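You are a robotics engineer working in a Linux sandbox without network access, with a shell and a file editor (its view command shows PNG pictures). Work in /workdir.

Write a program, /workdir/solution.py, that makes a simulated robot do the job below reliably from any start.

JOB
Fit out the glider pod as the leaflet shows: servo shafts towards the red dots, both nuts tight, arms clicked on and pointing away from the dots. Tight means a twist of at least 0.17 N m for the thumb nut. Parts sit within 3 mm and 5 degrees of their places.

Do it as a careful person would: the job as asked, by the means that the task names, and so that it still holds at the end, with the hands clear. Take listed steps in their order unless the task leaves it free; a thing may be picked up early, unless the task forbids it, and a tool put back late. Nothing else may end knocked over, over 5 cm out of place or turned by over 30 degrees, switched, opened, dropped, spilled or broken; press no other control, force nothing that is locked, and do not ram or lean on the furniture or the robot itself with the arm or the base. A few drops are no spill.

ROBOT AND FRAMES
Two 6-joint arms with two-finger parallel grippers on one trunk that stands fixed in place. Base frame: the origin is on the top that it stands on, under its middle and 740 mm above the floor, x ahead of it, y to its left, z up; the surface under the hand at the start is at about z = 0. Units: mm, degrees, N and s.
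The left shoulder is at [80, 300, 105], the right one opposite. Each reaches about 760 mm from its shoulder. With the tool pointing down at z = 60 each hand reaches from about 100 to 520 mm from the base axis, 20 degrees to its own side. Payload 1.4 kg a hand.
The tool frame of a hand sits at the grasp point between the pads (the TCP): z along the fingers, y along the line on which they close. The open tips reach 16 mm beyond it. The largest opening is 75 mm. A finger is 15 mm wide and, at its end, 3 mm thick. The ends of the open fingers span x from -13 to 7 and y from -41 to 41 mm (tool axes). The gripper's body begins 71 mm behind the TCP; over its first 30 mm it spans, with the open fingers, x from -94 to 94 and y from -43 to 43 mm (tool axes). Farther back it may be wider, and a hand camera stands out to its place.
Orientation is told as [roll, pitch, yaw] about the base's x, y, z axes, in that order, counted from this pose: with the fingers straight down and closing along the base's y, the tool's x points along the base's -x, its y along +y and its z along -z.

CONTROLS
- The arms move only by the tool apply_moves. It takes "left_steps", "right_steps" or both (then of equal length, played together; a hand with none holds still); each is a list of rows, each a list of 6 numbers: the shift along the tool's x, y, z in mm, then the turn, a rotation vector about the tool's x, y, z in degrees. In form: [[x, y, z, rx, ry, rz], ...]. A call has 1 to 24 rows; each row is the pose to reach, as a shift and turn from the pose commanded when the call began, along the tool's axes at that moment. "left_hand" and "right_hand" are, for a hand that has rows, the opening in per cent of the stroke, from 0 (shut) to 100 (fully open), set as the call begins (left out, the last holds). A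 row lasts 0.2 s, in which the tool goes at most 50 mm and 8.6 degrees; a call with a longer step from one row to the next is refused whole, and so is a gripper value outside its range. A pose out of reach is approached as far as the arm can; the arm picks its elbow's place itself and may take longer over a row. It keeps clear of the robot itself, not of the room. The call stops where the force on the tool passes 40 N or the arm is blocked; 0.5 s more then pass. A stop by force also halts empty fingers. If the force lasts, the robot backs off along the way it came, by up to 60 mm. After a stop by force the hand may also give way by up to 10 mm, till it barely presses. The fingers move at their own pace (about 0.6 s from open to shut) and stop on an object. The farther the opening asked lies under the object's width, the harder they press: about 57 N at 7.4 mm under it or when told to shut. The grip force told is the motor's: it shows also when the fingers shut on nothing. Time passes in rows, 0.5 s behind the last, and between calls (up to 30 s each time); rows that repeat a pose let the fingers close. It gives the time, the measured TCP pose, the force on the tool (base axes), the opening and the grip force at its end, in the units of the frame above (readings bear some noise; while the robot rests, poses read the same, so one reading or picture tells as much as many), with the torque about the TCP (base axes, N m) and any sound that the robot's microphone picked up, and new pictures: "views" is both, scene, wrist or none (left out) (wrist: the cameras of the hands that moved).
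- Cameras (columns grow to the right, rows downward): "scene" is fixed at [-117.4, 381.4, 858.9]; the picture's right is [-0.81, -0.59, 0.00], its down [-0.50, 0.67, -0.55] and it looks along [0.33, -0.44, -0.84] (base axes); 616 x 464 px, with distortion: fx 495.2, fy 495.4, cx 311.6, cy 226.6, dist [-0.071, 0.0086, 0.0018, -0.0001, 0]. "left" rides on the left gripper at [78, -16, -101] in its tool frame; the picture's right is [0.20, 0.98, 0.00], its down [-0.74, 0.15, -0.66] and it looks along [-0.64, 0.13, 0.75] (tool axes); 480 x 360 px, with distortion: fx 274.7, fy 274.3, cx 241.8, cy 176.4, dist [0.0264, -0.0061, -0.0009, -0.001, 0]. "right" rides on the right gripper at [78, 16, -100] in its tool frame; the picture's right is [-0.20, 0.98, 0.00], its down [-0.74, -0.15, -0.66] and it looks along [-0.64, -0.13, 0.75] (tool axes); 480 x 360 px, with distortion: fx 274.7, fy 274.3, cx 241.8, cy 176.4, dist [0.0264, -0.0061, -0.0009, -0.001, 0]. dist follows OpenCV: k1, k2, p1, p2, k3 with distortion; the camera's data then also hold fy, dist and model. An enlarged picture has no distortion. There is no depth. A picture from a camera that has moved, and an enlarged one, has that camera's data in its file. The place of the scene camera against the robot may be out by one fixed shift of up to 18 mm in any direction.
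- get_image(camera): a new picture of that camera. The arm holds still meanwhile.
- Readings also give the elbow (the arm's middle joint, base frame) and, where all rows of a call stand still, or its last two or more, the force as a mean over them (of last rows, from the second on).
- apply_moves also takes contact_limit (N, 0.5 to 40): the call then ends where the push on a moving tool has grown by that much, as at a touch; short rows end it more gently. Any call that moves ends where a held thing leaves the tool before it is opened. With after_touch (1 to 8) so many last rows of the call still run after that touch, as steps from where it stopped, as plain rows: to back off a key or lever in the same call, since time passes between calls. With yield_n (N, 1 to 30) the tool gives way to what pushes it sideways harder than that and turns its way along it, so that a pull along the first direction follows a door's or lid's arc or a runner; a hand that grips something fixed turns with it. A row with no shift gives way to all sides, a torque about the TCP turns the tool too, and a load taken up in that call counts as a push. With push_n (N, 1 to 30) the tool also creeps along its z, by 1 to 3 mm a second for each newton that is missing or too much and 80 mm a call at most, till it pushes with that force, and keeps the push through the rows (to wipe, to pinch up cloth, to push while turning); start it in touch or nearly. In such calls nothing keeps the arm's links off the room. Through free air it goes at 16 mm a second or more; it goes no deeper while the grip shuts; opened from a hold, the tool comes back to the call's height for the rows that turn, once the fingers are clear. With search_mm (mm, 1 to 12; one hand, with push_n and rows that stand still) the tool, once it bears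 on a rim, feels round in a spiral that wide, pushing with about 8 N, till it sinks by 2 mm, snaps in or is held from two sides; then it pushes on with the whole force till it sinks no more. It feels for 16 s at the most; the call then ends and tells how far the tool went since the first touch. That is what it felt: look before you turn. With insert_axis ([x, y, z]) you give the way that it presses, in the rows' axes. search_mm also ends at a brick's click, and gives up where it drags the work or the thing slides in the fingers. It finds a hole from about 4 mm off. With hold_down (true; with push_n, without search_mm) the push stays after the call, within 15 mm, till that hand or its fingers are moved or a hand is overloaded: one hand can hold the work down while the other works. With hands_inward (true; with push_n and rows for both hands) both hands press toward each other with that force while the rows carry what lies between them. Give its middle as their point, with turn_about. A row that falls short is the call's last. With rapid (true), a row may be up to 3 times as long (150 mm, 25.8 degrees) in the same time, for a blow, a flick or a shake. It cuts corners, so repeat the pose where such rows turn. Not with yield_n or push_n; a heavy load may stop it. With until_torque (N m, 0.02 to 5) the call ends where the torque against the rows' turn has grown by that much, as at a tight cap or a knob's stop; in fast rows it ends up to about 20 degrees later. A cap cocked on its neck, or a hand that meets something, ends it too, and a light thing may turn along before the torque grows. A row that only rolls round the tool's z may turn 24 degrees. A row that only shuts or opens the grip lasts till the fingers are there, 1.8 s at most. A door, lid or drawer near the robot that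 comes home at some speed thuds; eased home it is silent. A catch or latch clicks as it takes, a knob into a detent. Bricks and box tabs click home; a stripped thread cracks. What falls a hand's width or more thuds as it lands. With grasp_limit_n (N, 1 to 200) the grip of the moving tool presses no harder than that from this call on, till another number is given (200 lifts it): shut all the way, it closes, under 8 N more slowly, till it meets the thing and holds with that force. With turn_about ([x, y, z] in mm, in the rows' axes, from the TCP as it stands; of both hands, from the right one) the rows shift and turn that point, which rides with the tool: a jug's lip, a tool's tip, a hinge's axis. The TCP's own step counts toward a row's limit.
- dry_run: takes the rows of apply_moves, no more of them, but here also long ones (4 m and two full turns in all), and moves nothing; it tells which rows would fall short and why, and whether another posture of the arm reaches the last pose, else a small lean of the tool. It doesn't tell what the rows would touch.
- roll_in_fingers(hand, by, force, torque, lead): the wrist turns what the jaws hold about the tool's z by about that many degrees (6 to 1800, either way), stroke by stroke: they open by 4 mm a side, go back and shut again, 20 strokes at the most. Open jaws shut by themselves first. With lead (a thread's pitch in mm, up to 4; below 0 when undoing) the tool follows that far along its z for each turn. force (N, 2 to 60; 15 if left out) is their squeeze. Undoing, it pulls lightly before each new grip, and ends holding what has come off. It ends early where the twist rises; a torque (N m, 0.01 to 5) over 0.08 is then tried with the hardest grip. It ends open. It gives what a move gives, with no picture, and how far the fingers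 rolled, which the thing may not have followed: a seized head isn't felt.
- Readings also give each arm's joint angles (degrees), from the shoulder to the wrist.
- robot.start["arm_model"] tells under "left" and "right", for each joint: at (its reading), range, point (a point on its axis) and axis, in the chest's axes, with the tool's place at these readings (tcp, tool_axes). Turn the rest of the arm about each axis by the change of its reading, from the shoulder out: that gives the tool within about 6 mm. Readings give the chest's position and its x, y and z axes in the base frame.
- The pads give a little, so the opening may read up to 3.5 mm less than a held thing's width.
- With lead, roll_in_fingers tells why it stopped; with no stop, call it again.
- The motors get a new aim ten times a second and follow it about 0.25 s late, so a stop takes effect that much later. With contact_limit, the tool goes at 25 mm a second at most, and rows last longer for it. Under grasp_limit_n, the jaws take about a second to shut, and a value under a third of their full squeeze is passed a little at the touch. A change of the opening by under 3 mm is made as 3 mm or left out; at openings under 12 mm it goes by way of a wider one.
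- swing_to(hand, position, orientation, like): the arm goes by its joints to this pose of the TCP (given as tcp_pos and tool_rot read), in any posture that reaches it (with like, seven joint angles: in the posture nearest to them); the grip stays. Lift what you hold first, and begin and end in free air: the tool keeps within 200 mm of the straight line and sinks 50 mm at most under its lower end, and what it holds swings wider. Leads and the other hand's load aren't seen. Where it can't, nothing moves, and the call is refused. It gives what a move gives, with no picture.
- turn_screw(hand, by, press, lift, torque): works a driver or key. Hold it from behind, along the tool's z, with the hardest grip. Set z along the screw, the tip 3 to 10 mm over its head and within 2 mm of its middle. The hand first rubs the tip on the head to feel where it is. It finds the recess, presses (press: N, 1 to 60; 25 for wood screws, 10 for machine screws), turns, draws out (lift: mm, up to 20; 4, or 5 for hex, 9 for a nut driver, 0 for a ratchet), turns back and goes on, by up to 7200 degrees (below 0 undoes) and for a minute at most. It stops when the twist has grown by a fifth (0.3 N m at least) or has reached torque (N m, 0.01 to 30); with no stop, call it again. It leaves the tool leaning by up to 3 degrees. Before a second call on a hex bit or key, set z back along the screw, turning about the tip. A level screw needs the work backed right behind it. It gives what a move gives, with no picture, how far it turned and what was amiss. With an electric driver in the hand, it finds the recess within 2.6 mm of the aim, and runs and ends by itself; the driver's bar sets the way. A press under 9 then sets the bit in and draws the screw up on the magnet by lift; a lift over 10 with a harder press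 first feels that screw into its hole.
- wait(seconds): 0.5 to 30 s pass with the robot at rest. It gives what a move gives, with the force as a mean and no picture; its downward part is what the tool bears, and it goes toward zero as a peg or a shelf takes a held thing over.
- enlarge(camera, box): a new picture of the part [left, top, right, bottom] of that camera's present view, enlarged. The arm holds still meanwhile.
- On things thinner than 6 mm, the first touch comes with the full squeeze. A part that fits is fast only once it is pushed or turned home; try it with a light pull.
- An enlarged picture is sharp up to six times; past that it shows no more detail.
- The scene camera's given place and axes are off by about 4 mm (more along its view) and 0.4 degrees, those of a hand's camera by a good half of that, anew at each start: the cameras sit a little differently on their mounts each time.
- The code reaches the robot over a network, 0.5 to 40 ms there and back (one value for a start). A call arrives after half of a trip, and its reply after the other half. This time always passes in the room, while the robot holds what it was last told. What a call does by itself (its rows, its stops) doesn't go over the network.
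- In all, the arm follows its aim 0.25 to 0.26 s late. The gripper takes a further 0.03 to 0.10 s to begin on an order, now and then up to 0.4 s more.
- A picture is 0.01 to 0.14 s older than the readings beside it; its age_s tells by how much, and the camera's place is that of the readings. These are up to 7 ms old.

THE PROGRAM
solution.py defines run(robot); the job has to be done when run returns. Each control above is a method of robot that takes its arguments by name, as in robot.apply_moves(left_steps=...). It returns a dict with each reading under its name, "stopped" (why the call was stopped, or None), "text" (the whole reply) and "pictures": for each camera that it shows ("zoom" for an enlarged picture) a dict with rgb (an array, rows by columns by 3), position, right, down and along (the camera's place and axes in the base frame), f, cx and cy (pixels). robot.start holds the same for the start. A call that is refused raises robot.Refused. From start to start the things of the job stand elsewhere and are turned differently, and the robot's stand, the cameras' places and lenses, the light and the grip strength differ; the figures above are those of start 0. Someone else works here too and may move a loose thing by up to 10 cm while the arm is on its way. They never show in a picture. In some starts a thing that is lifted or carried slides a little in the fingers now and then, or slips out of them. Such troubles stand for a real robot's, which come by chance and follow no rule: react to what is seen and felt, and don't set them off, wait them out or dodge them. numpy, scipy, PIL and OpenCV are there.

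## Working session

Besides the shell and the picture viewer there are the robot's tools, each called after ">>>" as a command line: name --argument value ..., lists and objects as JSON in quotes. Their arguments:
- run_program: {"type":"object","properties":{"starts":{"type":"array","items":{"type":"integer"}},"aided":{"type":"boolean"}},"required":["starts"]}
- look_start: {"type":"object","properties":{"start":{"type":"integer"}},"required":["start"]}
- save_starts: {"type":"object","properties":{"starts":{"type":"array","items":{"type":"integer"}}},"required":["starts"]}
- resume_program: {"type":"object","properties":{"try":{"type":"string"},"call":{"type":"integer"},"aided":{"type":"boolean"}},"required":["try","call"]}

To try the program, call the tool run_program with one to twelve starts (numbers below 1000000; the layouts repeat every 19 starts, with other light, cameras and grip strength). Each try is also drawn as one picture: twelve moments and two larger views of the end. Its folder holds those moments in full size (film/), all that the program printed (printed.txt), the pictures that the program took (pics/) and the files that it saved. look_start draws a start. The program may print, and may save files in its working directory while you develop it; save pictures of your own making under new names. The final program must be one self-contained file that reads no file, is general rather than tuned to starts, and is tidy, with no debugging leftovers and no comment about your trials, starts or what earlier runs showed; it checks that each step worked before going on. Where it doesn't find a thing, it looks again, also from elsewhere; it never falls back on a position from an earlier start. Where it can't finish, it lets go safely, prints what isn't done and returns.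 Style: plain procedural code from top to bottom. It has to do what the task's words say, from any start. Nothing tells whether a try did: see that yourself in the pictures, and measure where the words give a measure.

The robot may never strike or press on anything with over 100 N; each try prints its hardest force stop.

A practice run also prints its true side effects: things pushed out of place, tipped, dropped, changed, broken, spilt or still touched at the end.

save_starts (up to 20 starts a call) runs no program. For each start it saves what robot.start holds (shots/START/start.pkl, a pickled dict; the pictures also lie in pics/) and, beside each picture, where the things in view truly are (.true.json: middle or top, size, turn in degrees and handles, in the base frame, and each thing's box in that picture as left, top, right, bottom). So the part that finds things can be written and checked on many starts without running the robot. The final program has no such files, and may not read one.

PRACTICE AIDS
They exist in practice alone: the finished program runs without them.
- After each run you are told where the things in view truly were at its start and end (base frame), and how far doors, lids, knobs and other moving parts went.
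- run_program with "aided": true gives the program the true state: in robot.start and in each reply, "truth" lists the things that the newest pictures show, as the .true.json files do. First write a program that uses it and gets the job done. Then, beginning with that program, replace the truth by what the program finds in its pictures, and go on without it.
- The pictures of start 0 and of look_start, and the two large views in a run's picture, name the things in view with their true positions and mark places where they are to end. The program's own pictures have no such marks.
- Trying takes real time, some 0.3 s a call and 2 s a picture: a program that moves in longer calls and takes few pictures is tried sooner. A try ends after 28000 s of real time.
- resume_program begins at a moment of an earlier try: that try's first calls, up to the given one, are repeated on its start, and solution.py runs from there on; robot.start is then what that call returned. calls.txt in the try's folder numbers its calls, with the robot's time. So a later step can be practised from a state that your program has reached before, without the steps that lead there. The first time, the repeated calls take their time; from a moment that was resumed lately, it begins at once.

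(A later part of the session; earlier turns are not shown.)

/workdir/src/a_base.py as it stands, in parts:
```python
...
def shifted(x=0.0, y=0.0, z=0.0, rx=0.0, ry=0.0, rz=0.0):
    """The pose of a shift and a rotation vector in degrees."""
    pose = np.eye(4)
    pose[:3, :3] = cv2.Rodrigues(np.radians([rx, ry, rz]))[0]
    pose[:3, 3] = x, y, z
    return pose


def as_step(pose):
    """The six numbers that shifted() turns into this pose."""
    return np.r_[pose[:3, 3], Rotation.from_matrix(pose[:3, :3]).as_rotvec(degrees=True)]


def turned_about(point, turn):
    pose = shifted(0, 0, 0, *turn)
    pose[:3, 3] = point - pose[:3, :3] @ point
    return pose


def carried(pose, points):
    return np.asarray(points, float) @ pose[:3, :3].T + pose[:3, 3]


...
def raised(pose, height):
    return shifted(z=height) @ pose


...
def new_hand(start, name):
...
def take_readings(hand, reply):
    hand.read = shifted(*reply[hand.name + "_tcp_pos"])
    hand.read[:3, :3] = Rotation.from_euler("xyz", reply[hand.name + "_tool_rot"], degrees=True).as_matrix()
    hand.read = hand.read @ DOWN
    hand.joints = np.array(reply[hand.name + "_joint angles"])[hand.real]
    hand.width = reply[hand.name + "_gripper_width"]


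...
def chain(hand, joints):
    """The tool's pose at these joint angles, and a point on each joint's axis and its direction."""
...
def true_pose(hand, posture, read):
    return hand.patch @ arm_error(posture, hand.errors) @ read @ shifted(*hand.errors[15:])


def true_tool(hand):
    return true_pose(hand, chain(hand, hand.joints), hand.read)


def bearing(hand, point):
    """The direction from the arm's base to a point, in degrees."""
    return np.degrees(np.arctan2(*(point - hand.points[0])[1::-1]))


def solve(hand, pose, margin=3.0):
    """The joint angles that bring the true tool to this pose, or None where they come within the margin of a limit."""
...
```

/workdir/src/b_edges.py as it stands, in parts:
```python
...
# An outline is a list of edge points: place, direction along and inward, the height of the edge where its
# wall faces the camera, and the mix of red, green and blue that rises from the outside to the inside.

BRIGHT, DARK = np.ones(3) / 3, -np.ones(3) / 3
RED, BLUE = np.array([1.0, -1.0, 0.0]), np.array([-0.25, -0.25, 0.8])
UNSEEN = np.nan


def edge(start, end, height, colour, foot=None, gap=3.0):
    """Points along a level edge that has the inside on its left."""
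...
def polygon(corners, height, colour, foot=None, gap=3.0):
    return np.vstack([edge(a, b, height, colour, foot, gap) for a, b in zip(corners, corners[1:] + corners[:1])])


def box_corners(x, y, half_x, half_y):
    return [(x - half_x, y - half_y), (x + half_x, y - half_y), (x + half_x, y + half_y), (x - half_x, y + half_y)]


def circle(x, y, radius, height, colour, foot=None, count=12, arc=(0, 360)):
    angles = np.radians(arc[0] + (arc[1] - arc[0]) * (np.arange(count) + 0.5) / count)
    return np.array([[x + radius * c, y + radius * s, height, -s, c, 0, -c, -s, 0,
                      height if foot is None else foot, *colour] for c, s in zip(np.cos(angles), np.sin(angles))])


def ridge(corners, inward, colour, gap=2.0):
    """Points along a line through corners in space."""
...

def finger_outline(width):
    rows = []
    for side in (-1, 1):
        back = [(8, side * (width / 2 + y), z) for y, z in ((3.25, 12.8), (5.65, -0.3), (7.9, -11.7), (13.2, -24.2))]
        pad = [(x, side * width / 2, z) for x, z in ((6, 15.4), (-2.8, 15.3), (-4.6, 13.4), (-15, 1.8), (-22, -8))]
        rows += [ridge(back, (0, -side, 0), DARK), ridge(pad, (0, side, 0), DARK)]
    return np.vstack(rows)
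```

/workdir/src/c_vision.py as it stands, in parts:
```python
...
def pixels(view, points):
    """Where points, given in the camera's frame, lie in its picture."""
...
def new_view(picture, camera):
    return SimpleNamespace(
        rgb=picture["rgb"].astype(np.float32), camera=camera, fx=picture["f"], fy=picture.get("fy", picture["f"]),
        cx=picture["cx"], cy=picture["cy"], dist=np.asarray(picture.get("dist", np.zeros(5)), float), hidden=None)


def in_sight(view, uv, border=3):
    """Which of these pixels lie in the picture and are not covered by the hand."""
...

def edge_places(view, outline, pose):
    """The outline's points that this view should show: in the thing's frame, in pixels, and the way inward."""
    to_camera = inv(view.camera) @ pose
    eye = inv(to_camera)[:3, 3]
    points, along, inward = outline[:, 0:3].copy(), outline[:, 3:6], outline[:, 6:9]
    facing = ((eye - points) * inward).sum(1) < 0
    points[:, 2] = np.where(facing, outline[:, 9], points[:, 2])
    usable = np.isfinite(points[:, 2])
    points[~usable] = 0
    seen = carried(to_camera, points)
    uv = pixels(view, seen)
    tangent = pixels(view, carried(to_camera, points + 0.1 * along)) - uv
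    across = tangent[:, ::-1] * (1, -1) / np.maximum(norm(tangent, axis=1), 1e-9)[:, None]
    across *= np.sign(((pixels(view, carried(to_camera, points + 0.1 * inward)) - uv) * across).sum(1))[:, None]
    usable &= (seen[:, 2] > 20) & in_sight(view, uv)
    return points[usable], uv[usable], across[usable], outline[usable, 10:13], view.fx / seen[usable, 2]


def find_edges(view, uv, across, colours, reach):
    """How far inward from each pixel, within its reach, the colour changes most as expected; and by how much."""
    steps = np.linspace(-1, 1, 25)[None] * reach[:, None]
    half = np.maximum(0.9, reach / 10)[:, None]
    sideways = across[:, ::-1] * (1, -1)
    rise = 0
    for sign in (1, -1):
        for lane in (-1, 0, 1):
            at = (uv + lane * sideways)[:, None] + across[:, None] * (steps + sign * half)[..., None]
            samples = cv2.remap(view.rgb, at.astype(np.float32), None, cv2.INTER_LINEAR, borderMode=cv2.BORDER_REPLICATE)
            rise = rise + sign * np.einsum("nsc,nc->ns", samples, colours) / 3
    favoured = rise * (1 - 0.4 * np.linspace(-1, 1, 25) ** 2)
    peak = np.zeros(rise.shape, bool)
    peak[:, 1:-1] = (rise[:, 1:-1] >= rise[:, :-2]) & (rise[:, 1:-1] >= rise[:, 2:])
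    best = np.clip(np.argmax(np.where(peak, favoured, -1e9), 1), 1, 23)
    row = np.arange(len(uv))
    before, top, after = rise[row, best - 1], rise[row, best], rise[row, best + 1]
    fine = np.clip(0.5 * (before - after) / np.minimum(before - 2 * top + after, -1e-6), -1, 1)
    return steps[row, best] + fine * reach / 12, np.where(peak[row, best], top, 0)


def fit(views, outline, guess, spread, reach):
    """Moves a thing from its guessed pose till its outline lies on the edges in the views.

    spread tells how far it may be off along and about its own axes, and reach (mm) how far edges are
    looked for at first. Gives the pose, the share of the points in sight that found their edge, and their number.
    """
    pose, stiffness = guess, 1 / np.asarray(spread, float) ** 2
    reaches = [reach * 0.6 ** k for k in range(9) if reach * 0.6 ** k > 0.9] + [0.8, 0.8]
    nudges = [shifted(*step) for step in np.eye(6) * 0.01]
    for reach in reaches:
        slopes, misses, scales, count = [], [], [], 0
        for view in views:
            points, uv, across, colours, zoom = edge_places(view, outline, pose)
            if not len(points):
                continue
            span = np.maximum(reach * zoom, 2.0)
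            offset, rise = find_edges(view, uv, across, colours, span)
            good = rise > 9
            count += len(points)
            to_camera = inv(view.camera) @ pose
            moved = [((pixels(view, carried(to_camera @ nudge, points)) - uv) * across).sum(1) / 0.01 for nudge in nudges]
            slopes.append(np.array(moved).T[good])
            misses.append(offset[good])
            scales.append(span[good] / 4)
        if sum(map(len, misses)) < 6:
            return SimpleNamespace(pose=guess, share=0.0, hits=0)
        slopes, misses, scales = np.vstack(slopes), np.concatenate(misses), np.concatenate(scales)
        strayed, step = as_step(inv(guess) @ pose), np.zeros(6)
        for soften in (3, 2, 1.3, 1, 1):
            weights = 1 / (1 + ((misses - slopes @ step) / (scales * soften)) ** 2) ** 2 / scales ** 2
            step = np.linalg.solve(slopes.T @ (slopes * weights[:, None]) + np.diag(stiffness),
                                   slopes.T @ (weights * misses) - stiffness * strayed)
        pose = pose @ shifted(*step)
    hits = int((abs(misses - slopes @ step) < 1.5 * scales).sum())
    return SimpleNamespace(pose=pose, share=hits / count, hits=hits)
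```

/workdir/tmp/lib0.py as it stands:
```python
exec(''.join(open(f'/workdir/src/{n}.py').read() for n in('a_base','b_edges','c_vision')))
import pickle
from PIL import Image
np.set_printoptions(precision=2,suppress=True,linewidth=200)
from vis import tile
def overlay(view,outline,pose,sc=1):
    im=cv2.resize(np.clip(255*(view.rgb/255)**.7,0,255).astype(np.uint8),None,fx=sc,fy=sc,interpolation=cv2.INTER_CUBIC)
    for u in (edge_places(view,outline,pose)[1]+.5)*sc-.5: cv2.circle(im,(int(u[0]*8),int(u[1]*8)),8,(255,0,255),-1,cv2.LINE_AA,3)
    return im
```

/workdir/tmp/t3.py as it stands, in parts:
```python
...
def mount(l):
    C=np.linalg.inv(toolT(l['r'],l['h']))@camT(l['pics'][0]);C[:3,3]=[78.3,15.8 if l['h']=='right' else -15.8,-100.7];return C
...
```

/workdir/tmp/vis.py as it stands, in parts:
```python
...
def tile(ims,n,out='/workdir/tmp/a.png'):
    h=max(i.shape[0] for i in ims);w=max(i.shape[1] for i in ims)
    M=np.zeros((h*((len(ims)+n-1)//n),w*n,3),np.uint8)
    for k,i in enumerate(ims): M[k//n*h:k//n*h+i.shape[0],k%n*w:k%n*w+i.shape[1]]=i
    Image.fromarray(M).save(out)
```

```bash
cd /workdir && export OMP_NUM_THREADS=1 && python - <<'EOF'
s=open('src/b_edges.py').read()
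s=s.replace('''# wall faces the camera, and the mix of red, green and blue that rises from the outside to the inside.''','''# wall faces the camera, and the mix of red, green and blue that rises from the outside to the inside.
# A solid is a box: its pose and its half sizes.''')
s=s.replace('''BRIGHT, DARK = np.ones(3) / 3, -np.ones(3) / 3
RED, BLUE = np.array([1.0, -1.0, 0.0]), np.array([-0.25, -0.25, 0.8])
UNSEEN = np.nan
''','''BRIGHT, DARK, ANY = np.ones(3) / 3, -np.ones(3) / 3, np.zeros(3)
RED, BLUE, BRASS = np.array([0.8, -0.8, 0.0]), np.array([-0.25, -0.25, 0.8]), np.array([0.7, 0.0, -0.7])
DECK = 56.2
POCKETS = (-45, 0, 45)
STUDS = (-90, 90)
BAY = 152
''')
i=s.index('def finger_outline')
s=s[:i]+'''def solid(xs, ys, zs):
    limits = np.array([xs, ys, zs], float)
    return shifted(*limits.mean(1)), (limits[:, 1] - limits[:, 0]) / 2


def finger_outline(width):
    rows = []
    for side in (-1, 1):
        back = [(6.5, side * (width / 2 + y), z) for y, z in ((3.25, 12.4), (5.65, -0.7), (7.9, -12.1), (13.2, -24.6))]
        pad = [(x, side * width / 2, z) for x, z in ((4.5, 15), (-4.3, 14.9), (-6.1, 13), (-16.5, 1.4), (-23.5, -8.4))]
        rows += [ridge(back, (0, -side, 0), DARK), ridge(pad, (0, side, 0), DARK)]
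    return np.vstack(rows)


def finger_sections(width, side):
    """The corners of a finger's cross-sections from its tip up, in the tool frame."""
    return np.array([[(x, side * (width / 2 + y), z) for x in (6.5, rear) for y in (0, thick)]
                     for z, rear, thick in ((15, -5.5, 3), (2, -17, 5.5), (-12, -27, 8), (-25, -34, 13), (-52, -52, 30),
                                            (-72, -60, 30))])


def pod_outline():
    rows = [polygon(box_corners(0, BAY, 18.4, 30), DECK, DARK, gap=5),
            polygon(box_corners(0, 2.5, 35, 112.5), DECK, BLUE, gap=8)]
    for y in POCKETS:
        rows += [polygon(box_corners(0, y, 20.3, 10.3), DECK, DARK), circle(31, y, 2.6, DECK, RED, count=8)]
    return np.vstack(rows + [circle(0, y, 7, DECK + 1.5, BLUE, DECK) for y in STUDS])


def servo_outline():
    rows = [polygon(box_corners(-8, 0, 9.5, 8), 39, BRIGHT, gap=2), circle(10, 0, 2.4, 45.5, BRASS, 42, count=8)]
    for end in (-1, 1):
        rows += [circle(end * 24, y, 1.8, 29.4, BRASS, count=6) for y in (-4.8, 4.8)]
        rows += [edge((end * 27, -end * 8), (end * 27, end * 8), 29.4, DARK, 26.8),
                 edge((end * 20, -end * 8), (end * 20, end * 8), 38.6, DARK, 0.5, gap=2),
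                 edge((end * 18, end * 9.8), (-end * 18, end * 9.8), 38.6, DARK, 0.5)]
    return np.vstack(rows)


def frame_outline():
    corners = [(64, -28), (101, -11), (101, 11), (64, 28)]
    rows = [polygon(corners + [(-x, -y) for x, y in corners], 4, RED, 0, gap=6)]
    rows += [polygon(box_corners(x, 0, 10.65, 20.65), 0, -RED, 4, gap=4) for x in POCKETS]
    return np.vstack(rows + [circle(x, 0, 3, 4, DARK, count=8) for x in STUDS])


def nut_outline():
    return np.vstack([circle(0, 0, 12, 13, BRASS, 5.4, count=32), circle(0, 0, 2.85, 13, DARK)])


def arm_outline():
    rows = [circle(0, 0, 5.8, 9.7, BRIGHT, 0, count=14, arc=(-120, 120)), edge((-27, 1), (-27, -1), 9.5, BRIGHT, 6.5),
            edge((-6, 4.55), (-23, 2.9), 9.5, BRIGHT, 6.5, gap=2), edge((-23, -2.9), (-6, -4.55), 9.5, BRIGHT, 6.5, gap=2)]
    return np.vstack(rows + [circle(x, 0, 0.8, 9.5, DARK, count=4) for x in (-12, -16, -20, -24)])


def battery_outline():
    rows = []
    for end in (-1, 1):
        rows += [edge((end * 21, -end * 6), (end * 21, end * 6), 29, BRIGHT, gap=2),
                 edge((end * 18, end * 9), (-end * 18, end * 9), 29, BRIGHT, gap=2)]
    return np.vstack(rows)


OUTLINES = {"pod": pod_outline(), "servo": servo_outline(), "frame": frame_outline(), "nut": nut_outline(),
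            "arm": arm_outline(), "battery": battery_outline()}
SOLIDS = {
    "pod": [solid((-38, 38), (-135, 185), (0, DECK)), solid((-24, 24), (-175, 215), (0, 50))],
    "servo": [solid((-20, 20), (-10, 10), (0, 39)), solid((-27, 27), (-8.8, 8.8), (26.8, 29.4))],
    "frame": [solid((-101, 101), (-11, 11), (0, 4)), solid((-70, 70), (-28, 28), (0, 4))],
    "nut": [solid((-9, 9), (-9, 9), (0, 13))],
    "arm": [solid((-4.5, 4.5), (-4.5, 4.5), (0, 9.5)), solid((-26, 0), (-3, 3), (6.5, 9.5))],
    "battery": [solid((-26, 26), (-14.5, 14.5), (0, 29))],
}
'''
open('src/b_edges.py','w').write(s)

s=open('src/c_vision.py').read()
s=s.replace('''def edge_places(view, outline, pose):''','''def covered_by_hand(view, tool, width):
    """The part of the picture that the fingers and the gripper's body cover."""
    hulls = [[(x, y, z) for x in (-62, 4) for y in (-70, 70) for z in (-58, -100)]]
    for side in (-1, 1):
        sections = finger_sections(width, side)
        hulls += [np.vstack(pair) for pair in zip(sections, sections[1:])]
    mask = np.zeros(view.rgb.shape[:2], np.uint8)
    for hull in hulls:
        corners = cv2.convexHull(pixels(view, carried(inv(view.camera) @ tool, hull)).astype(np.int32))
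        cv2.fillConvexPoly(mask, corners, 1)
    return cv2.dilate(mask, np.ones((round(view.fx / 110) * 2 + 1,) * 2, np.uint8)) > 0


def behind(points, eye, solids):
    """Which points are hidden from the eye by one of the solids."""
    hidden = np.zeros(len(points), bool)
    for pose, half in solids:
        start, end = carried(inv(pose), points), carried(inv(pose), eye)
        way = np.where(abs(end - start) < 1e-6, 1e-6, end - start)
        one, other = (0.7 - half - start) / way, (half - 0.7 - start) / way
        enter, leave = np.minimum(one, other).max(1), np.maximum(one, other).min(1)
        hidden |= (enter < leave) & (leave > 0) & (enter < 1)
    return hidden


def edge_places(view, outline, pose):''')
s=s.replace('''    """The outline's points that this view should show: in the thing's frame, in pixels, and the way inward."""''','''    """The outline's points as the view sees them: in the thing's frame, in pixels, the way inward and pixels per mm."""''')
s=s.replace('''    usable = np.isfinite(points[:, 2])
    points[~usable] = 0
''','')
s=s.replace('''    usable &= (seen[:, 2] > 20) & in_sight(view, uv)
    return points[usable], uv[usable], across[usable], outline[usable, 10:13], view.fx / seen[usable, 2]
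''','''    return points, uv, across, view.fx / np.maximum(seen[:, 2], 1.0)


def visible_part(view, outline, pose, solids):
    points, uv, _, zoom = edge_places(view, outline, pose)
    clear = ~behind(carried(pose, points), view.camera[:3, 3], solids)
    return outline[clear & in_sight(view, uv) & (zoom < view.fx / 20)]
''')
s=s.replace('''    rise = 0
    for sign''','''    change = 0
    for sign''')
s=s.replace('''            rise = rise + sign * np.einsum("nsc,nc->ns", samples, colours) / 3
''','''            change = change + sign * samples / 3
    rise = np.where(colours.any(1)[:, None], np.einsum("nsc,nc->ns", change, colours), norm(change, axis=2) / 2)
''')
s=s.replace("def fit(views, outline, guess, spread, reach):","def fit(views, outline, guess, spread, reach, solids=()):")
s=s.replace('''    for reach in reaches:
        slopes, misses, scales, count = [], [], [], 0
        for view in views:
            points, uv, across, colours, zoom = edge_places(view, outline, pose)
            if not len(points):
                continue
            span = np.maximum(reach * zoom, 2.0)
            offset, rise = find_edges(view, uv, across, colours, span)
            good = rise > 9
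            count += len(points)
''','''    parts = [visible_part(view, outline, guess, solids) for view in views]
    for reach in reaches:
        slopes, misses, scales = [], [], []
        for view, part in zip(views, parts):
            if not len(part):
                continue
            points, uv, across, zoom = edge_places(view, part, pose)
            span = np.maximum(reach * zoom, 2.0)
            offset, rise = find_edges(view, uv, across, part[:, 10:13], span)
            good = (rise > 9) & in_sight(view, uv)
''')
s=s.replace("share=hits / count","share=hits / sum(map(len, parts))")
open('src/c_vision.py','w').write(s)
s=open('tmp/lib0.py').read()
s=s.replace("def overlay(view,outline,pose,sc=1):","def overlay(view,outline,pose,sc=1,solids=()):").replace("edge_places(view,outline,pose)[1]","edge_places(view,visible_part(view,outline,pose,solids),pose)[1]")
open('tmp/lib0.py','w').write(s)
EOF
cat > tmp/cover.py <<'EOF'
import sys,time,glob,json;sys.path.insert(0,'/workdir/tmp')
from lib0 import *
st=pickle.load(open('/workdir/shots/1/start.pkl','rb'));hands=[new_hand(st,n) for n in('left','right')]
g=np.array([(x,y,12) for x in range(40,570,20) for y in range(-500,430,20)],float)
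g=g[(norm(g[:,:2]-(60,300),axis=1)>90)&(norm(g[:,:2]-(60,-300),axis=1)>90)&(norm(g[:,:2],axis=1)>80)]
pods=[shifted(x,y) for x in(185,235,285) for y in(-100,0,100)]
valid=np.concatenate([((abs(g[:,0]-p[0,3])>62)|(abs(g[:,1]-p[1,3]-15)>215))&(g[:,0]<p[0,3]+275) for p in pods])
cands=[]
for az in range(-80,90,20):
  for r in(170,270,340):
    for roll in range(-100,101,50):
        cov=0;ok=True
        for hand in hands:
            a=-hand.side*az;z=150 if r<300 else 130
            W=np.r_[hand.points[0][:2]+(r+44)*np.array([np.cos(np.radians(a)),np.sin(np.radians(a))]),z]
            pose=shifted(*W,rz=a-hand.side*roll)@shifted(-44)@DOWN
            if W[0]>385 or solve(hand,pose) is None: continue
            v=new_view(st['pictures'][hand.name],pose@hand.mount);v.hidden=cv2.dilate(covered_by_hand(v,pose,0).astype(np.uint8),np.ones((31,31),np.uint8))>0
            c=carried(inv(v.camera),g);eye=v.camera[:3,3];d=norm(g-eye,axis=1)
            vis=(c[:,2]>20)&in_sight(v,pixels(v,c),18)&(d<440)
            cov=np.concatenate([vis&~behind(g,eye,[(p@q,h+4) for q,h in SOLIDS['pod']]) for p in pods])
            cands.append(((hand.name,az,r,roll),cov[valid]))
n=np.zeros(valid.sum())
for k in range(20):
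    w=np.where(n==0,1,np.where(n==1,.25,.02));b=max(cands,key=lambda c:w[c[1]].sum());n+=b[1]
    print(b[0],round((n>0).mean(),3),round((n>1).mean(),3))
T=np.array([t['centre'] for s in range(19) for f in glob.glob(f'/workdir/shots/{s}/pics/*.true.json') for t in json.load(open(f))['things'] if t['name'] in('thumb nut','standard servo','receiver battery')])
print(np.unique(T[:,:2],axis=0).astype(int).tolist())
EOF
python tmp/cover.py
```

```text
('right', 20, 270, 0) 0.208 0.0
('left', 20, 170, 50) 0.395 0.0
('right', 20, 170, -50) 0.553 0.045
('left', 60, 270, 0) 0.677 0.096
('left', -20, 170, 100) 0.779 0.157
('right', -20, 170, -50) 0.861 0.273
('left', 40, 170, 50) 0.897 0.386
('right', 40, 170, 50) 0.921 0.501
('left', -20, 170, -50) 0.941 0.587
('right', 0, 270, 0) 0.96 0.664
('left', 40, 270, 0) 0.969 0.729
('right', 0, 170, -50) 0.975 0.796
('right', 80, 170, 100) 0.982 0.827
('right', -40, 170, -50) 0.985 0.867
('left', 40, 270, -50) 0.989 0.899
('left', 0, 170, 50) 0.99 0.923
('right', 20, 170, 50) 0.992 0.937
('right', 40, 340, -50) 0.996 0.942
('left', 20, 170, -100) 0.997 0.949
('right', 0, 270, -100) 0.998 0.955
[[52, -100], [101, 48], [104, -134], [121, -199], [149, -111], [152, 159], [191, -229], [205, -477], [206, -199], [207, -399], [221, -276], [226, -365], [227, -306], [241, -278], [243, -318], [245, 281], [254, -94], [256, 293], [258, 108], [264, 288], [267, 314], [268, -281], [275, -360], [289, -37], [290, 211], [294, 269], [300, 97], [303, 262], [307, 97], [308, 164], [310, 74], [320, 121], [323, 241], [323, 294], [324, 120], [329, 180], [335, -179], [336, -123], [337, 189], [341, -197], [346, 158], [348, 233], [349, -248], [350, 331], [352, -281], [355, 378], [356, 103], [357, -166], [365, -339], [367, 82], [377, -219], [380, -350], [380, 176],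 [388, 82], [389, 95], [389, 197], [390, 26], [391, 184], [395, 51], [397, -142], [397, 216], [397, 225], [398, -132], [398, 82], [401, -82], [403, -26], [404, -300], [405, 218], [406, 174], [408, 261], [411, -247], [411, -44], [417, 265], [419, 136], [430, 380], [438, 341], [440, 201], [448, 53], [451, 36], [452, 181], [461, 178], [464, 234], [466, -384], [467, -303], [472, -175], [472, 127], [474, 320], [475, -190], [477, 23], [479, 274], [480, 20], [482, -291], [482, 133], [483, -55], [483, 239], [487, 98], [488, -92], [490, -164], [492, -66], [493, 171], [494, -7], [496, -155], [498, -146], [507, 335], [508, 136], [511, 268], [529, 341], [546, 315]]
```

```bash
cd /workdir && df -h . | tail -1; du -sh runs; ls runs/007_start1/pics | head -12; cat runs/007_start1/pics/$(ls runs/007_start1/pics | grep zoom | grep json | head -1); echo; head -20 runs/007_start1/calls.txt | cut -c1-200; python - <<'EOF'
import pickle
log=pickle.load(open('runs/007_start1/log.pkl','rb'))
print(log[3]['r']['text']); print({k:v for k,v in log[3]['r'].items() if k not in('text','pictures')})
EOF
```

```text
/dev/vda        252G  1.7G   80G   3% /
275M	runs
000_left.json
000_left.png
000_right.json
000_right.png
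000_scene.json
000_scene.png
004_right.json
004_right.png
005_zoom.json
005_zoom.png
006_zoom.json
006_zoom.png
{"position": [172.8, -313.2, 221.5], "right": [0.2042, 0.9789, -0.0008], "down": [0.741, -0.1541, 0.6537], "along": [0.6398, -0.134, -0.7568], "f": 548.2, "cx": 243.1, "cy": 231.3, "age_s": 0.046}
1 1.2 s swing_to
2 2.7 s apply_moves
3 3.7 s wait
4 3.7 s get_image
5 3.7 s enlarge
6 3.8 s enlarge
7 3.8 s enlarge
8 5.5 s apply_moves
9 6.5 s wait
10 6.5 s get_image
11 6.5 s enlarge
12 8.3 s apply_moves
13 9.3 s wait
14 9.3 s get_image
15 9.3 s enlarge
16 11.0 s apply_moves
17 12.0 s wait
18 12.1 s get_image
19 12.1 s enlarge
20 14.0 s apply_moves
t: 12.0
left_tcp_pos: [396.6, 296.5, 114.0]
left_tool_rot: [-0.2, 1.6, 0.0]
left_ft_force: [-0.3, 0.9, -0.5]
left_mean force: [-0.13, -0.38, -0.03]
left_moment: [-0.02, -0.02, -0.06]
left_gripper_width: 74.9
left_grasp_force: 0.0
left_joint angles: [0.4, 25.8, 0.0, 75.7, 80.1, 89.8, 0.4]
left_elbow: [195.1, 299.1, 342.9]
right_tcp_pos: [249.8, -329.8, 119.9]
right_tool_rot: [-0.1, 0.1, -0.1]
right_ft_force: [0.8, 0.6, -0.2]
right_mean force: [-0.21, -0.01, -0.01]
right_moment: [-0.01, 0.02, 0.0]
right_gripper_width: 0.0
right_grasp_force: 42.1
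right_joint angles: [-7.2, -7.9, 0.0, 113.1, 74.9, 90.1, -7.1]
right_elbow: [44.0, -298.1, 366.9]
chest position: [-0.0, 0.0, 105.1]
chest axes: [[1.0, 0.0, 0.0], [0.0, 1.0, 0.0], [0.0, 0.0, 1.0]]
{'stopped': None, 't': 12.0, 'left_tcp_pos': [396.6, 296.5, 114.0], 'left_tool_rot': [-0.2, 1.6, 0.0], 'left_ft_force': [-0.3, 0.9, -0.5], 'left_mean force': [-0.13, -0.38, -0.03], 'left_moment': [-0.02, -0.02, -0.06], 'left_gripper_width': 74.9, 'left_grasp_force': 0.0, 'left_joint angles': [0.4, 25.8, 0.0, 75.7, 80.1, 89.8, 0.4], 'left_elbow': [195.1, 299.1, 342.9], 'right_tcp_pos': [249.8, -329.8, 119.9], 'right_tool_rot': [-0.1, 0.1, -0.1], 'right_ft_force': [0.8, 0.6, -0.2], 'right_mean force': [-0.21, -0.01, -0.01], 'right_moment': [-0.01, 0.02, 0.0], 'right_gripper_width': 0.0, 'right_grasp_force': 42.1, 'right_joint angles': [-7.2, -7.9, 0.0, 113.1, 74.9, 90.1, -7.1], 'right_elbow': [44.0, -298.1, 366.9], 'chest position': [-0.0, 0.0, 105.1], 'chest axes': [[1.0, 0.0, 0.0], [0.0, 1.0, 0.0], [0.0, 0.0, 1.0]]}
```

```bash
cd /workdir && export OMP_NUM_THREADS=1 && cat > src/d_motion.py <<'EOF'


# ---------------------------------------------------------------- moving

CLEAR_HEIGHT = 98   # what the fingers and their load stay above on the way
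FIXTURES = [solid((-50, 50), (-50, 50), (0, 100)), solid((-25, 25), (-25, 25), (0, 900)),
            solid((0, 110), (250, 350), (0, 110)), solid((0, 110), (-350, -250), (0, 110))]
BODY = np.array([(x, y, z) for x in np.linspace(-94, 94, 9) for y in (-43, 0, 43) for z in (-71, -101)])
CELL, MAP_CORNER, MAP_SHAPE = 4.0, np.array([-40.0, -640.0]), (200, 320)


class Unfinished(Exception):
    """The job can't be carried on."""


def on_map(grid, points):
    cells = np.round((np.asarray(points)[..., :2] - MAP_CORNER) / CELL).astype(int)
    return grid[np.clip(cells[..., 0], 0, MAP_SHAPE[0] - 1), np.clip(cells[..., 1], 0, MAP_SHAPE[1] - 1)]


def solids_of(things):
    return [(thing.pose @ pose, half) for thing in things for pose, half in SOLIDS[thing.kind]]


def hand_points(width, held=None):
    """Points all over the gripper and what it holds, in the tool frame."""
    points = [BODY] + [finger_sections(width, side)[:5].reshape(-1, 3) for side in (-1, 1)]
    if held:
        corners = np.array([(x, y, z) for x in (-1, 0, 1) for y in (-1, 1) for z in (-1, 1)])
        points += [carried(held.in_hand @ pose, corners * half) for pose, half in SOLIDS[held.kind]]
    return np.vstack(points)


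def clearance(job, points, apart_from=None):
    """How far the nearest of these points is from the things, the robot's fixed parts and the leaning leaflet."""
    least = on_map(job.leaflet_distance, points - 0.45 * points[:, 2:] * (1, 0, 0)).min()
    for pose, half in FIXTURES + solids_of(t for t in job.things if t is not apart_from and t.state != "held"):
        beyond = abs(carried(inv(pose), points)) - half
        least = min(least, (norm(np.maximum(beyond, 0), axis=1) + np.minimum(beyond.max(1), 0)).min())
    return least


def act(job, hand, rows, opening=None, **options):
    """One call of apply_moves; the opening is in mm."""
    if opening is not None:
        options[hand.name + "_hand"] = float(np.clip(opening / 0.75, 0, 100))
    options[hand.name + "_steps"] = [[float(value) for value in row] for row in rows]
    reply = job.robot.apply_moves(**options)
    take_readings(hand, reply)
    return reply


def stand(job, hand, rows, opening=None, **options):
    return act(job, hand, np.zeros((rows, 6)), opening, **options)


def glide(job, hand, target, pace=12, **options):
    """Takes the true tool straight to a near pose, at so many mm a row."""
    step = as_step(inv(true_tool(hand)) @ target)
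    count = int(min(24, max(norm(step[:3]) / pace, norm(step[3:]) / 5) + 1))
    return act(job, hand, [step * (k + 1) / count for k in range(count)], **options)


def lifted(hand, pose, height=CLEAR_HEIGHT):
    """The joint angles over a pose with hand and load above a height; the tool leans out where the wrist needs it."""
    azimuth = np.radians(bearing(hand, pose[:3, 3]))
    points = hand_points(hand.width, hand.held)
    for lean in range(0, 50, 5):
        leaned = turned_about(carried(pose, (0, 0, 35)), (lean * np.sin(azimuth), -lean * np.cos(azimuth), 0)) @ pose
        joints = solve(hand, raised(leaned, max(0, height - carried(leaned, points)[:, 2].min())), 1.5)
        if joints is not None:
            return joints
    return None


def posed(hand, joints):
    posture = chain(hand, joints)
    return true_pose(hand, posture, posture[0])


def between(hand, start, end):
    """Joint angles row by row from one posture to another, with a soft start and end."""
    poses = [chain(hand, start + (end - start) * share)[0] for share in np.linspace(0, 1, 7)]
    steps = np.array([as_step(inv(a) @ b) for a, b in zip(poses, poses[1:])])
    count = int(6 * max(norm(steps[:, :3], axis=1).max() / 34, norm(steps[:, 3:], axis=1).max() / 6.2)) + 1
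    shares = np.linspace(0, 1, count + 1)[1:]
    return [start + (end - start) * (share - 0.04 * np.sin(2 * np.pi * share)) for share in shares]


def route(job, hand, end):
    """Joint angles row by row: up, across by the freest way, and down to the end."""
    points, best = hand_points(75, hand.held), None
    for height, drawn_in in ((0, False), (0, True), (25, False), (25, True)):
        ends = [lifted(hand, posed(hand, joints), CLEAR_HEIGHT + height) for joints in (hand.joints, end)]
        if ends[0] is None or ends[1] is None:
            continue
        if drawn_in:
            ends[1:1] = [np.r_[joints[0], 0, 100, 70, 90, joints[5]] for joints in ends]
        across = [joints for a, b in zip(ends, ends[1:]) for joints in between(hand, a, b)]
        room = min(clearance(job, carried(posed(hand, joints), points)) for joints in across)
        if best is None or room > best[0] + 3:
            best = room, between(hand, hand.joints, ends[0]) + across + between(hand, ends[-1], end)
        if room > 12:
            break
    if best is None:
        raise Unfinished("the %s arm finds no way" % hand.name)
    return best[1]


def follow(job, hand, path, opening=None):
    """Goes through joint angles row by row. Tells whether it got to their end."""
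    origin = chain(hand, hand.joints)[0]
    for first in range(0, len(path), 20):
        poses = [chain(hand, joints)[0] for joints in path[first:first + 20]]
        if act(job, hand, [as_step(inv(origin) @ pose) for pose in poses], opening)["stopped"]:
            return False
        origin = poses[-1]
    return True


def travel(job, hand, end, opening=None):
    """Takes the arm over everything to these joint angles. Tells whether it got there."""
    return end is not None and follow(job, hand, route(job, hand, end), opening)


def station(hand, inward, radius, height, roll):
    """A pose with the fingers down, by its bearing from the arm's base and its roll, both counted inward."""
    return (shifted(*hand.points[0][:2], height, rz=-hand.side * inward) @ shifted(radius + 44, rz=-hand.side * roll)
            @ shifted(-44) @ DOWN)


def park(job, hand):
    end = solve(hand, station(hand, -25, 190, 145, 0))
    if abs(hand.joints - end).max() > 8:
        travel(job, hand, end)
EOF
cat > src/e_find.py <<'EOF'


# ---------------------------------------------------------------- looking

STATIONS = [(0, 270, 150, 0), (-20, 170, 150, -50), (20, 170, 150, -50), (40, 270, 150, -50), (60, 270, 150, 0),
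            (70, 170, 150, 100), (20, 170, 150, 50), (-20, 170, 150, 100)]


def look(job, hand, point=None, half=40):
    """The view of the hand's camera and, with a point, the part within half mm of it enlarged."""
    take_readings(hand, job.robot.wait(seconds=0.5))
    tool = true_tool(hand)
    views = [new_view(job.robot.get_image(camera=hand.name)["pictures"][hand.name], tool @ hand.mount)]
    if point is not None:
        seen = carried(inv(views[0].camera), point)
        size = np.clip(half * views[0].fx / max(seen[2], 50), 30, 150) * np.array([4 / 3, 1])
        middle = np.clip(pixels(views[0], seen), size, np.array(views[0].rgb.shape[1::-1]) - 1 - size)
        box = [int(value) for value in (*(middle - size), *(middle + size))]
        views.append(new_view(job.robot.enlarge(camera=hand.name, box=box)["pictures"]["zoom"], views[0].camera))
    for view in views:
        view.hidden = covered_by_hand(view, tool, hand.width)
        view.hand, view.posture, view.read = hand, chain(hand, hand.joints), hand.read
    if hand.held:
        hand.held.pose = tool @ hand.held.in_hand
    return views


def find_mount(job, hand):
    """Finds where the camera sits on the gripper from the open fingers in its pictures."""
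    views = []
    for inward, radius, height, roll in STATIONS[:3]:
        travel(job, hand, solve(hand, station(hand, inward, radius, height, roll)), opening=75)
        views += look(job, hand, carried(true_tool(hand), (0, 0, 0)), 45)
    for view in views:
        view.camera, view.hidden = hand.mount, None
    fingers = fit(views, finger_outline(hand.width), np.eye(4), (4, 4, 5, 0.3, 0.3, 0.3), 7)
    if fingers.share < 0.4:
        raise Unfinished("the %s camera doesn't show the fingers" % hand.name)
    hand.mount = inv(fingers.pose) @ hand.mount


def survey(job, hand, turned=0):
    """Views of the table from all stations."""
    views = []
    for inward, radius, height, roll in STATIONS:
        if travel(job, hand, solve(hand, station(hand, inward + turned, radius, height, roll)), opening=4):
            views += look(job, hand)
    park(job, hand)
    return views
EOF
cat > src/x_exp.py <<'EOF'


import pickle
np.set_printoptions(precision=2,suppress=True,linewidth=200)
def run(robot):
    job=SimpleNamespace(robot=robot,things=[],leaflet_distance=np.full(MAP_SHAPE,500.),hands=[new_hand(robot.start,n) for n in('left','right')])
    views=[]
    for hand in job.hands:
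        find_mount(job,hand);print(hand.mount[:3,3])
        views+=survey(job,hand)
    for v in views: v.rgb=v.rgb.astype(np.uint8)
    pickle.dump((views,job.hands),open('survey.pkl','wb'))
    hand=job.hands[1]
    if FINE:
      rng=np.random.default_rng(0)
      for pos in((250,-100,125),(300,-20,125)):
        T=shifted(*pos)@DOWN
        travel(job,hand,solve(hand,T))
        for mode in('plain','hop','dither','ditherz'):
          E=[]
          for k in range(6):
            G=shifted(*rng.normal(0,1,2),0,*rng.normal(0,.3,3)*0)@T;es=[]
            for it in range(3):
                step=as_step(inv(true_tool(hand))@G)
                if mode=='plain': rows=[step]*2
                if mode=='hop': rows=[step+(0,0,-d,0,0,0) for d in(6,6,4,2,0)]
                if mode=='dither': rows=[step+np.array([np.cos(j*2.1),np.sin(j*2.1),0,0,0,0])*3*(1-j/9) for j in range(10)]
                if mode=='ditherz': rows=[step+np.array([np.cos(j*2.1)*3*max(0,1-j/6),np.sin(j*2.1)*3*max(0,1-j/6),-min(6,(9-j)*2),0,0,0]) for j in range(10)]
                act(job,hand,rows);e=as_step(inv(G)@true_tool(hand));es+=[*e[:3]]
            r=act(job,hand,[(0,0,d,0,0,0) for d in(2,4,6)]);e=as_step(inv(G)@true_tool(hand));es+=[*(e-(0,0,6,0,0,0))]
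            act(job,hand,[(0,0,-6,0,0,0)])
            E.append(es)
          print(pos,mode,np.sqrt((np.array(E)**2).mean(0)))
FINE=True
EOF
cat > build.sh <<'EOF'
#!/bin/bash
# build.sh [extra dev files]: concatenates the sources into solution.py
cd /workdir
cat src/[a-h]_*.py "$@" > solution.py && python -m py_compile solution.py && wc -l solution.py
EOF
chmod +x build.sh; ./build.sh src/x_exp.py
```

```text
649 solution.py
```

>>> run_program --starts '[1]' --aided true

```text
start 1: the program ran to its end; ended at 449 s after 313 calls; force stops 0; side effects: none; picture: runs/008_start1/film.png
truly, at the start (base frame, mm): standard servo middle [464.0, 234.0, 23.0], turned 32.0 degrees; standard servo middle [395.0, 51.0, 23.0], turned -107.0 degrees; standard servo middle [419.0, 136.0, 23.0], turned -106.0 degrees; clamp frame middle [414.0, -85.0, 18.0], turned -90.0 degrees; receiver battery middle [397.0, 225.0, 15.0], turned 45.0 degrees; servo arm middle [282.0, -243.0, 21.0], turned -90.0 degrees; servo arm middle [334.0, -243.0, 21.0], turned -90.0 degrees; servo arm middle [386.0, -243.0, 21.0], turned -90.0 degrees; thumb nut middle [483.0, -55.0, 7.0], turned 13.0 degrees; thumb nut middle [243.0, -318.0, 7.0], turned -38.0 degrees; top spar middle [394.0, 343.0, 15.0], turned 0.0 degrees; top spar middle [394.0, 374.0, 15.0], turned 0.0 degrees; trailing edge strip middle [394.0, 405.0, 18.0], turned 0.0 degrees; leading edge strip middle [394.0, 436.0, 20.0], turned 0.0 degrees; slotted spar middle [394.0, 467.0, 19.0], turned 0.0 degrees; slotted spar middle [394.0, 498.0, 19.0], turned 0.0 degrees
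truly, at the end (base frame, mm): standard servo middle [464.0, 234.0, 23.0], turned 32.0 degrees; standard servo middle [395.0, 51.0, 23.0], turned -107.0 degrees; standard servo middle [419.0, 136.0, 23.0], turned -106.0 degrees; clamp frame middle [414.0, -85.0, 18.0], turned -90.0 degrees; receiver battery middle [397.0, 225.0, 15.0], turned 45.0 degrees; servo arm middle [282.0, -243.0, 21.0], turned -90.0 degrees; servo arm middle [334.0, -243.0, 21.0], turned -90.0 degrees; servo arm middle [386.0, -243.0, 21.0], turned -90.0 degrees; thumb nut middle [483.0, -55.0, 7.0], turned 13.0 degrees; thumb nut middle [243.0, -318.0, 7.0], turned -38.0 degrees; trailing edge strip middle [394.0, 405.0, 18.0], turned 0.0 degrees; top spar middle [394.0, 374.0, 15.0], turned 0.0 degrees; top spar middle [394.0, 343.0, 15.0], turned 0.0 degrees; leading edge strip middle [394.0, 436.0, 20.0], turned 0.0 degrees; slotted spar middle [394.0, 467.0, 19.0], turned 0.0 degrees; slotted spar middle [394.0, 498.0, 19.0], turned 0.0 degrees
[ 76.61 -15.1  -98.94]
[ 76.6   14.79 -96.32]
(250, -100, 125) plain [0.31 0.47 0.88 0.39 0.37 0.58 0.52 0.33 0.74 0.58 0.41 1.37 0.16 0.24 0.14]
(250, -100, 125) hop [0.99 0.49 2.07 0.39 0.6  0.95 0.51 0.18 0.95 0.28 0.56 0.95 0.1  0.07 0.11]
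(250, -100, 125) dither [0.43 0.59 0.97 0.57 0.5  0.61 0.64 0.37 0.62 0.37 0.66 0.87 0.13 0.18 0.14]
(250, -100, 125) ditherz [0.92 1.15 2.07 0.48 0.62 0.25 0.74 0.51 0.53 0.87 0.67 0.53 0.11 0.2  0.15]
(300, -20, 125) plain [0.52 0.73 2.08 0.46 0.3  0.86 0.47 0.21 1.45 0.45 0.49 1.96 0.27 0.31 0.18]
(300, -20, 125) hop [0.7  0.91 2.09 0.74 0.48 1.83 0.46 0.53 1.58 0.7  0.3  1.45 0.15 0.12 0.14]
(300, -20, 125) dither [0.86 0.52 2.1  0.47 0.28 0.9  0.31 0.54 0.92 0.54 0.5  1.29 0.08 0.14 0.13]
(300, -20, 125) ditherz [0.47 0.61 1.77 0.3  0.43 0.75 0.54 0.54 1.16 0.53 0.43 0.99 0.12 0.13 0.08]
```

```bash
cd /workdir && export OMP_NUM_THREADS=1 && cat > tmp/lib0.py <<'EOF'
import glob as _g
exec(''.join(open(f).read() for f in sorted(_g.glob('/workdir/src/[a-h]_*.py'))))
import pickle
from PIL import Image
np.set_printoptions(precision=2,suppress=True,linewidth=200)
from vis import tile
def bright(rgb): return np.clip(255*(rgb/255.)**.75,0,255).astype(np.uint8)
def overlay(view,outline,pose,sc=1,solids=()):
    im=cv2.resize(bright(view.rgb),None,fx=sc,fy=sc,interpolation=cv2.INTER_CUBIC)
    for u in (edge_places(view,visible_part(view,outline,pose,solids),pose)[1]+.5)*sc-.5: cv2.circle(im,(int(u[0]*8),int(u[1]*8)),8,(255,0,255),-1,cv2.LINE_AA,3)
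    return im
EOF
cd tmp && python - <<'EOF'
from lib0 import *
views,hands=pickle.load(open('../runs/008_start1/survey.pkl','rb'))
tile([cv2.resize(v.rgb,(400,300),interpolation=cv2.INTER_AREA) for v in views],4)
EOF
```

```text
(no output)
```

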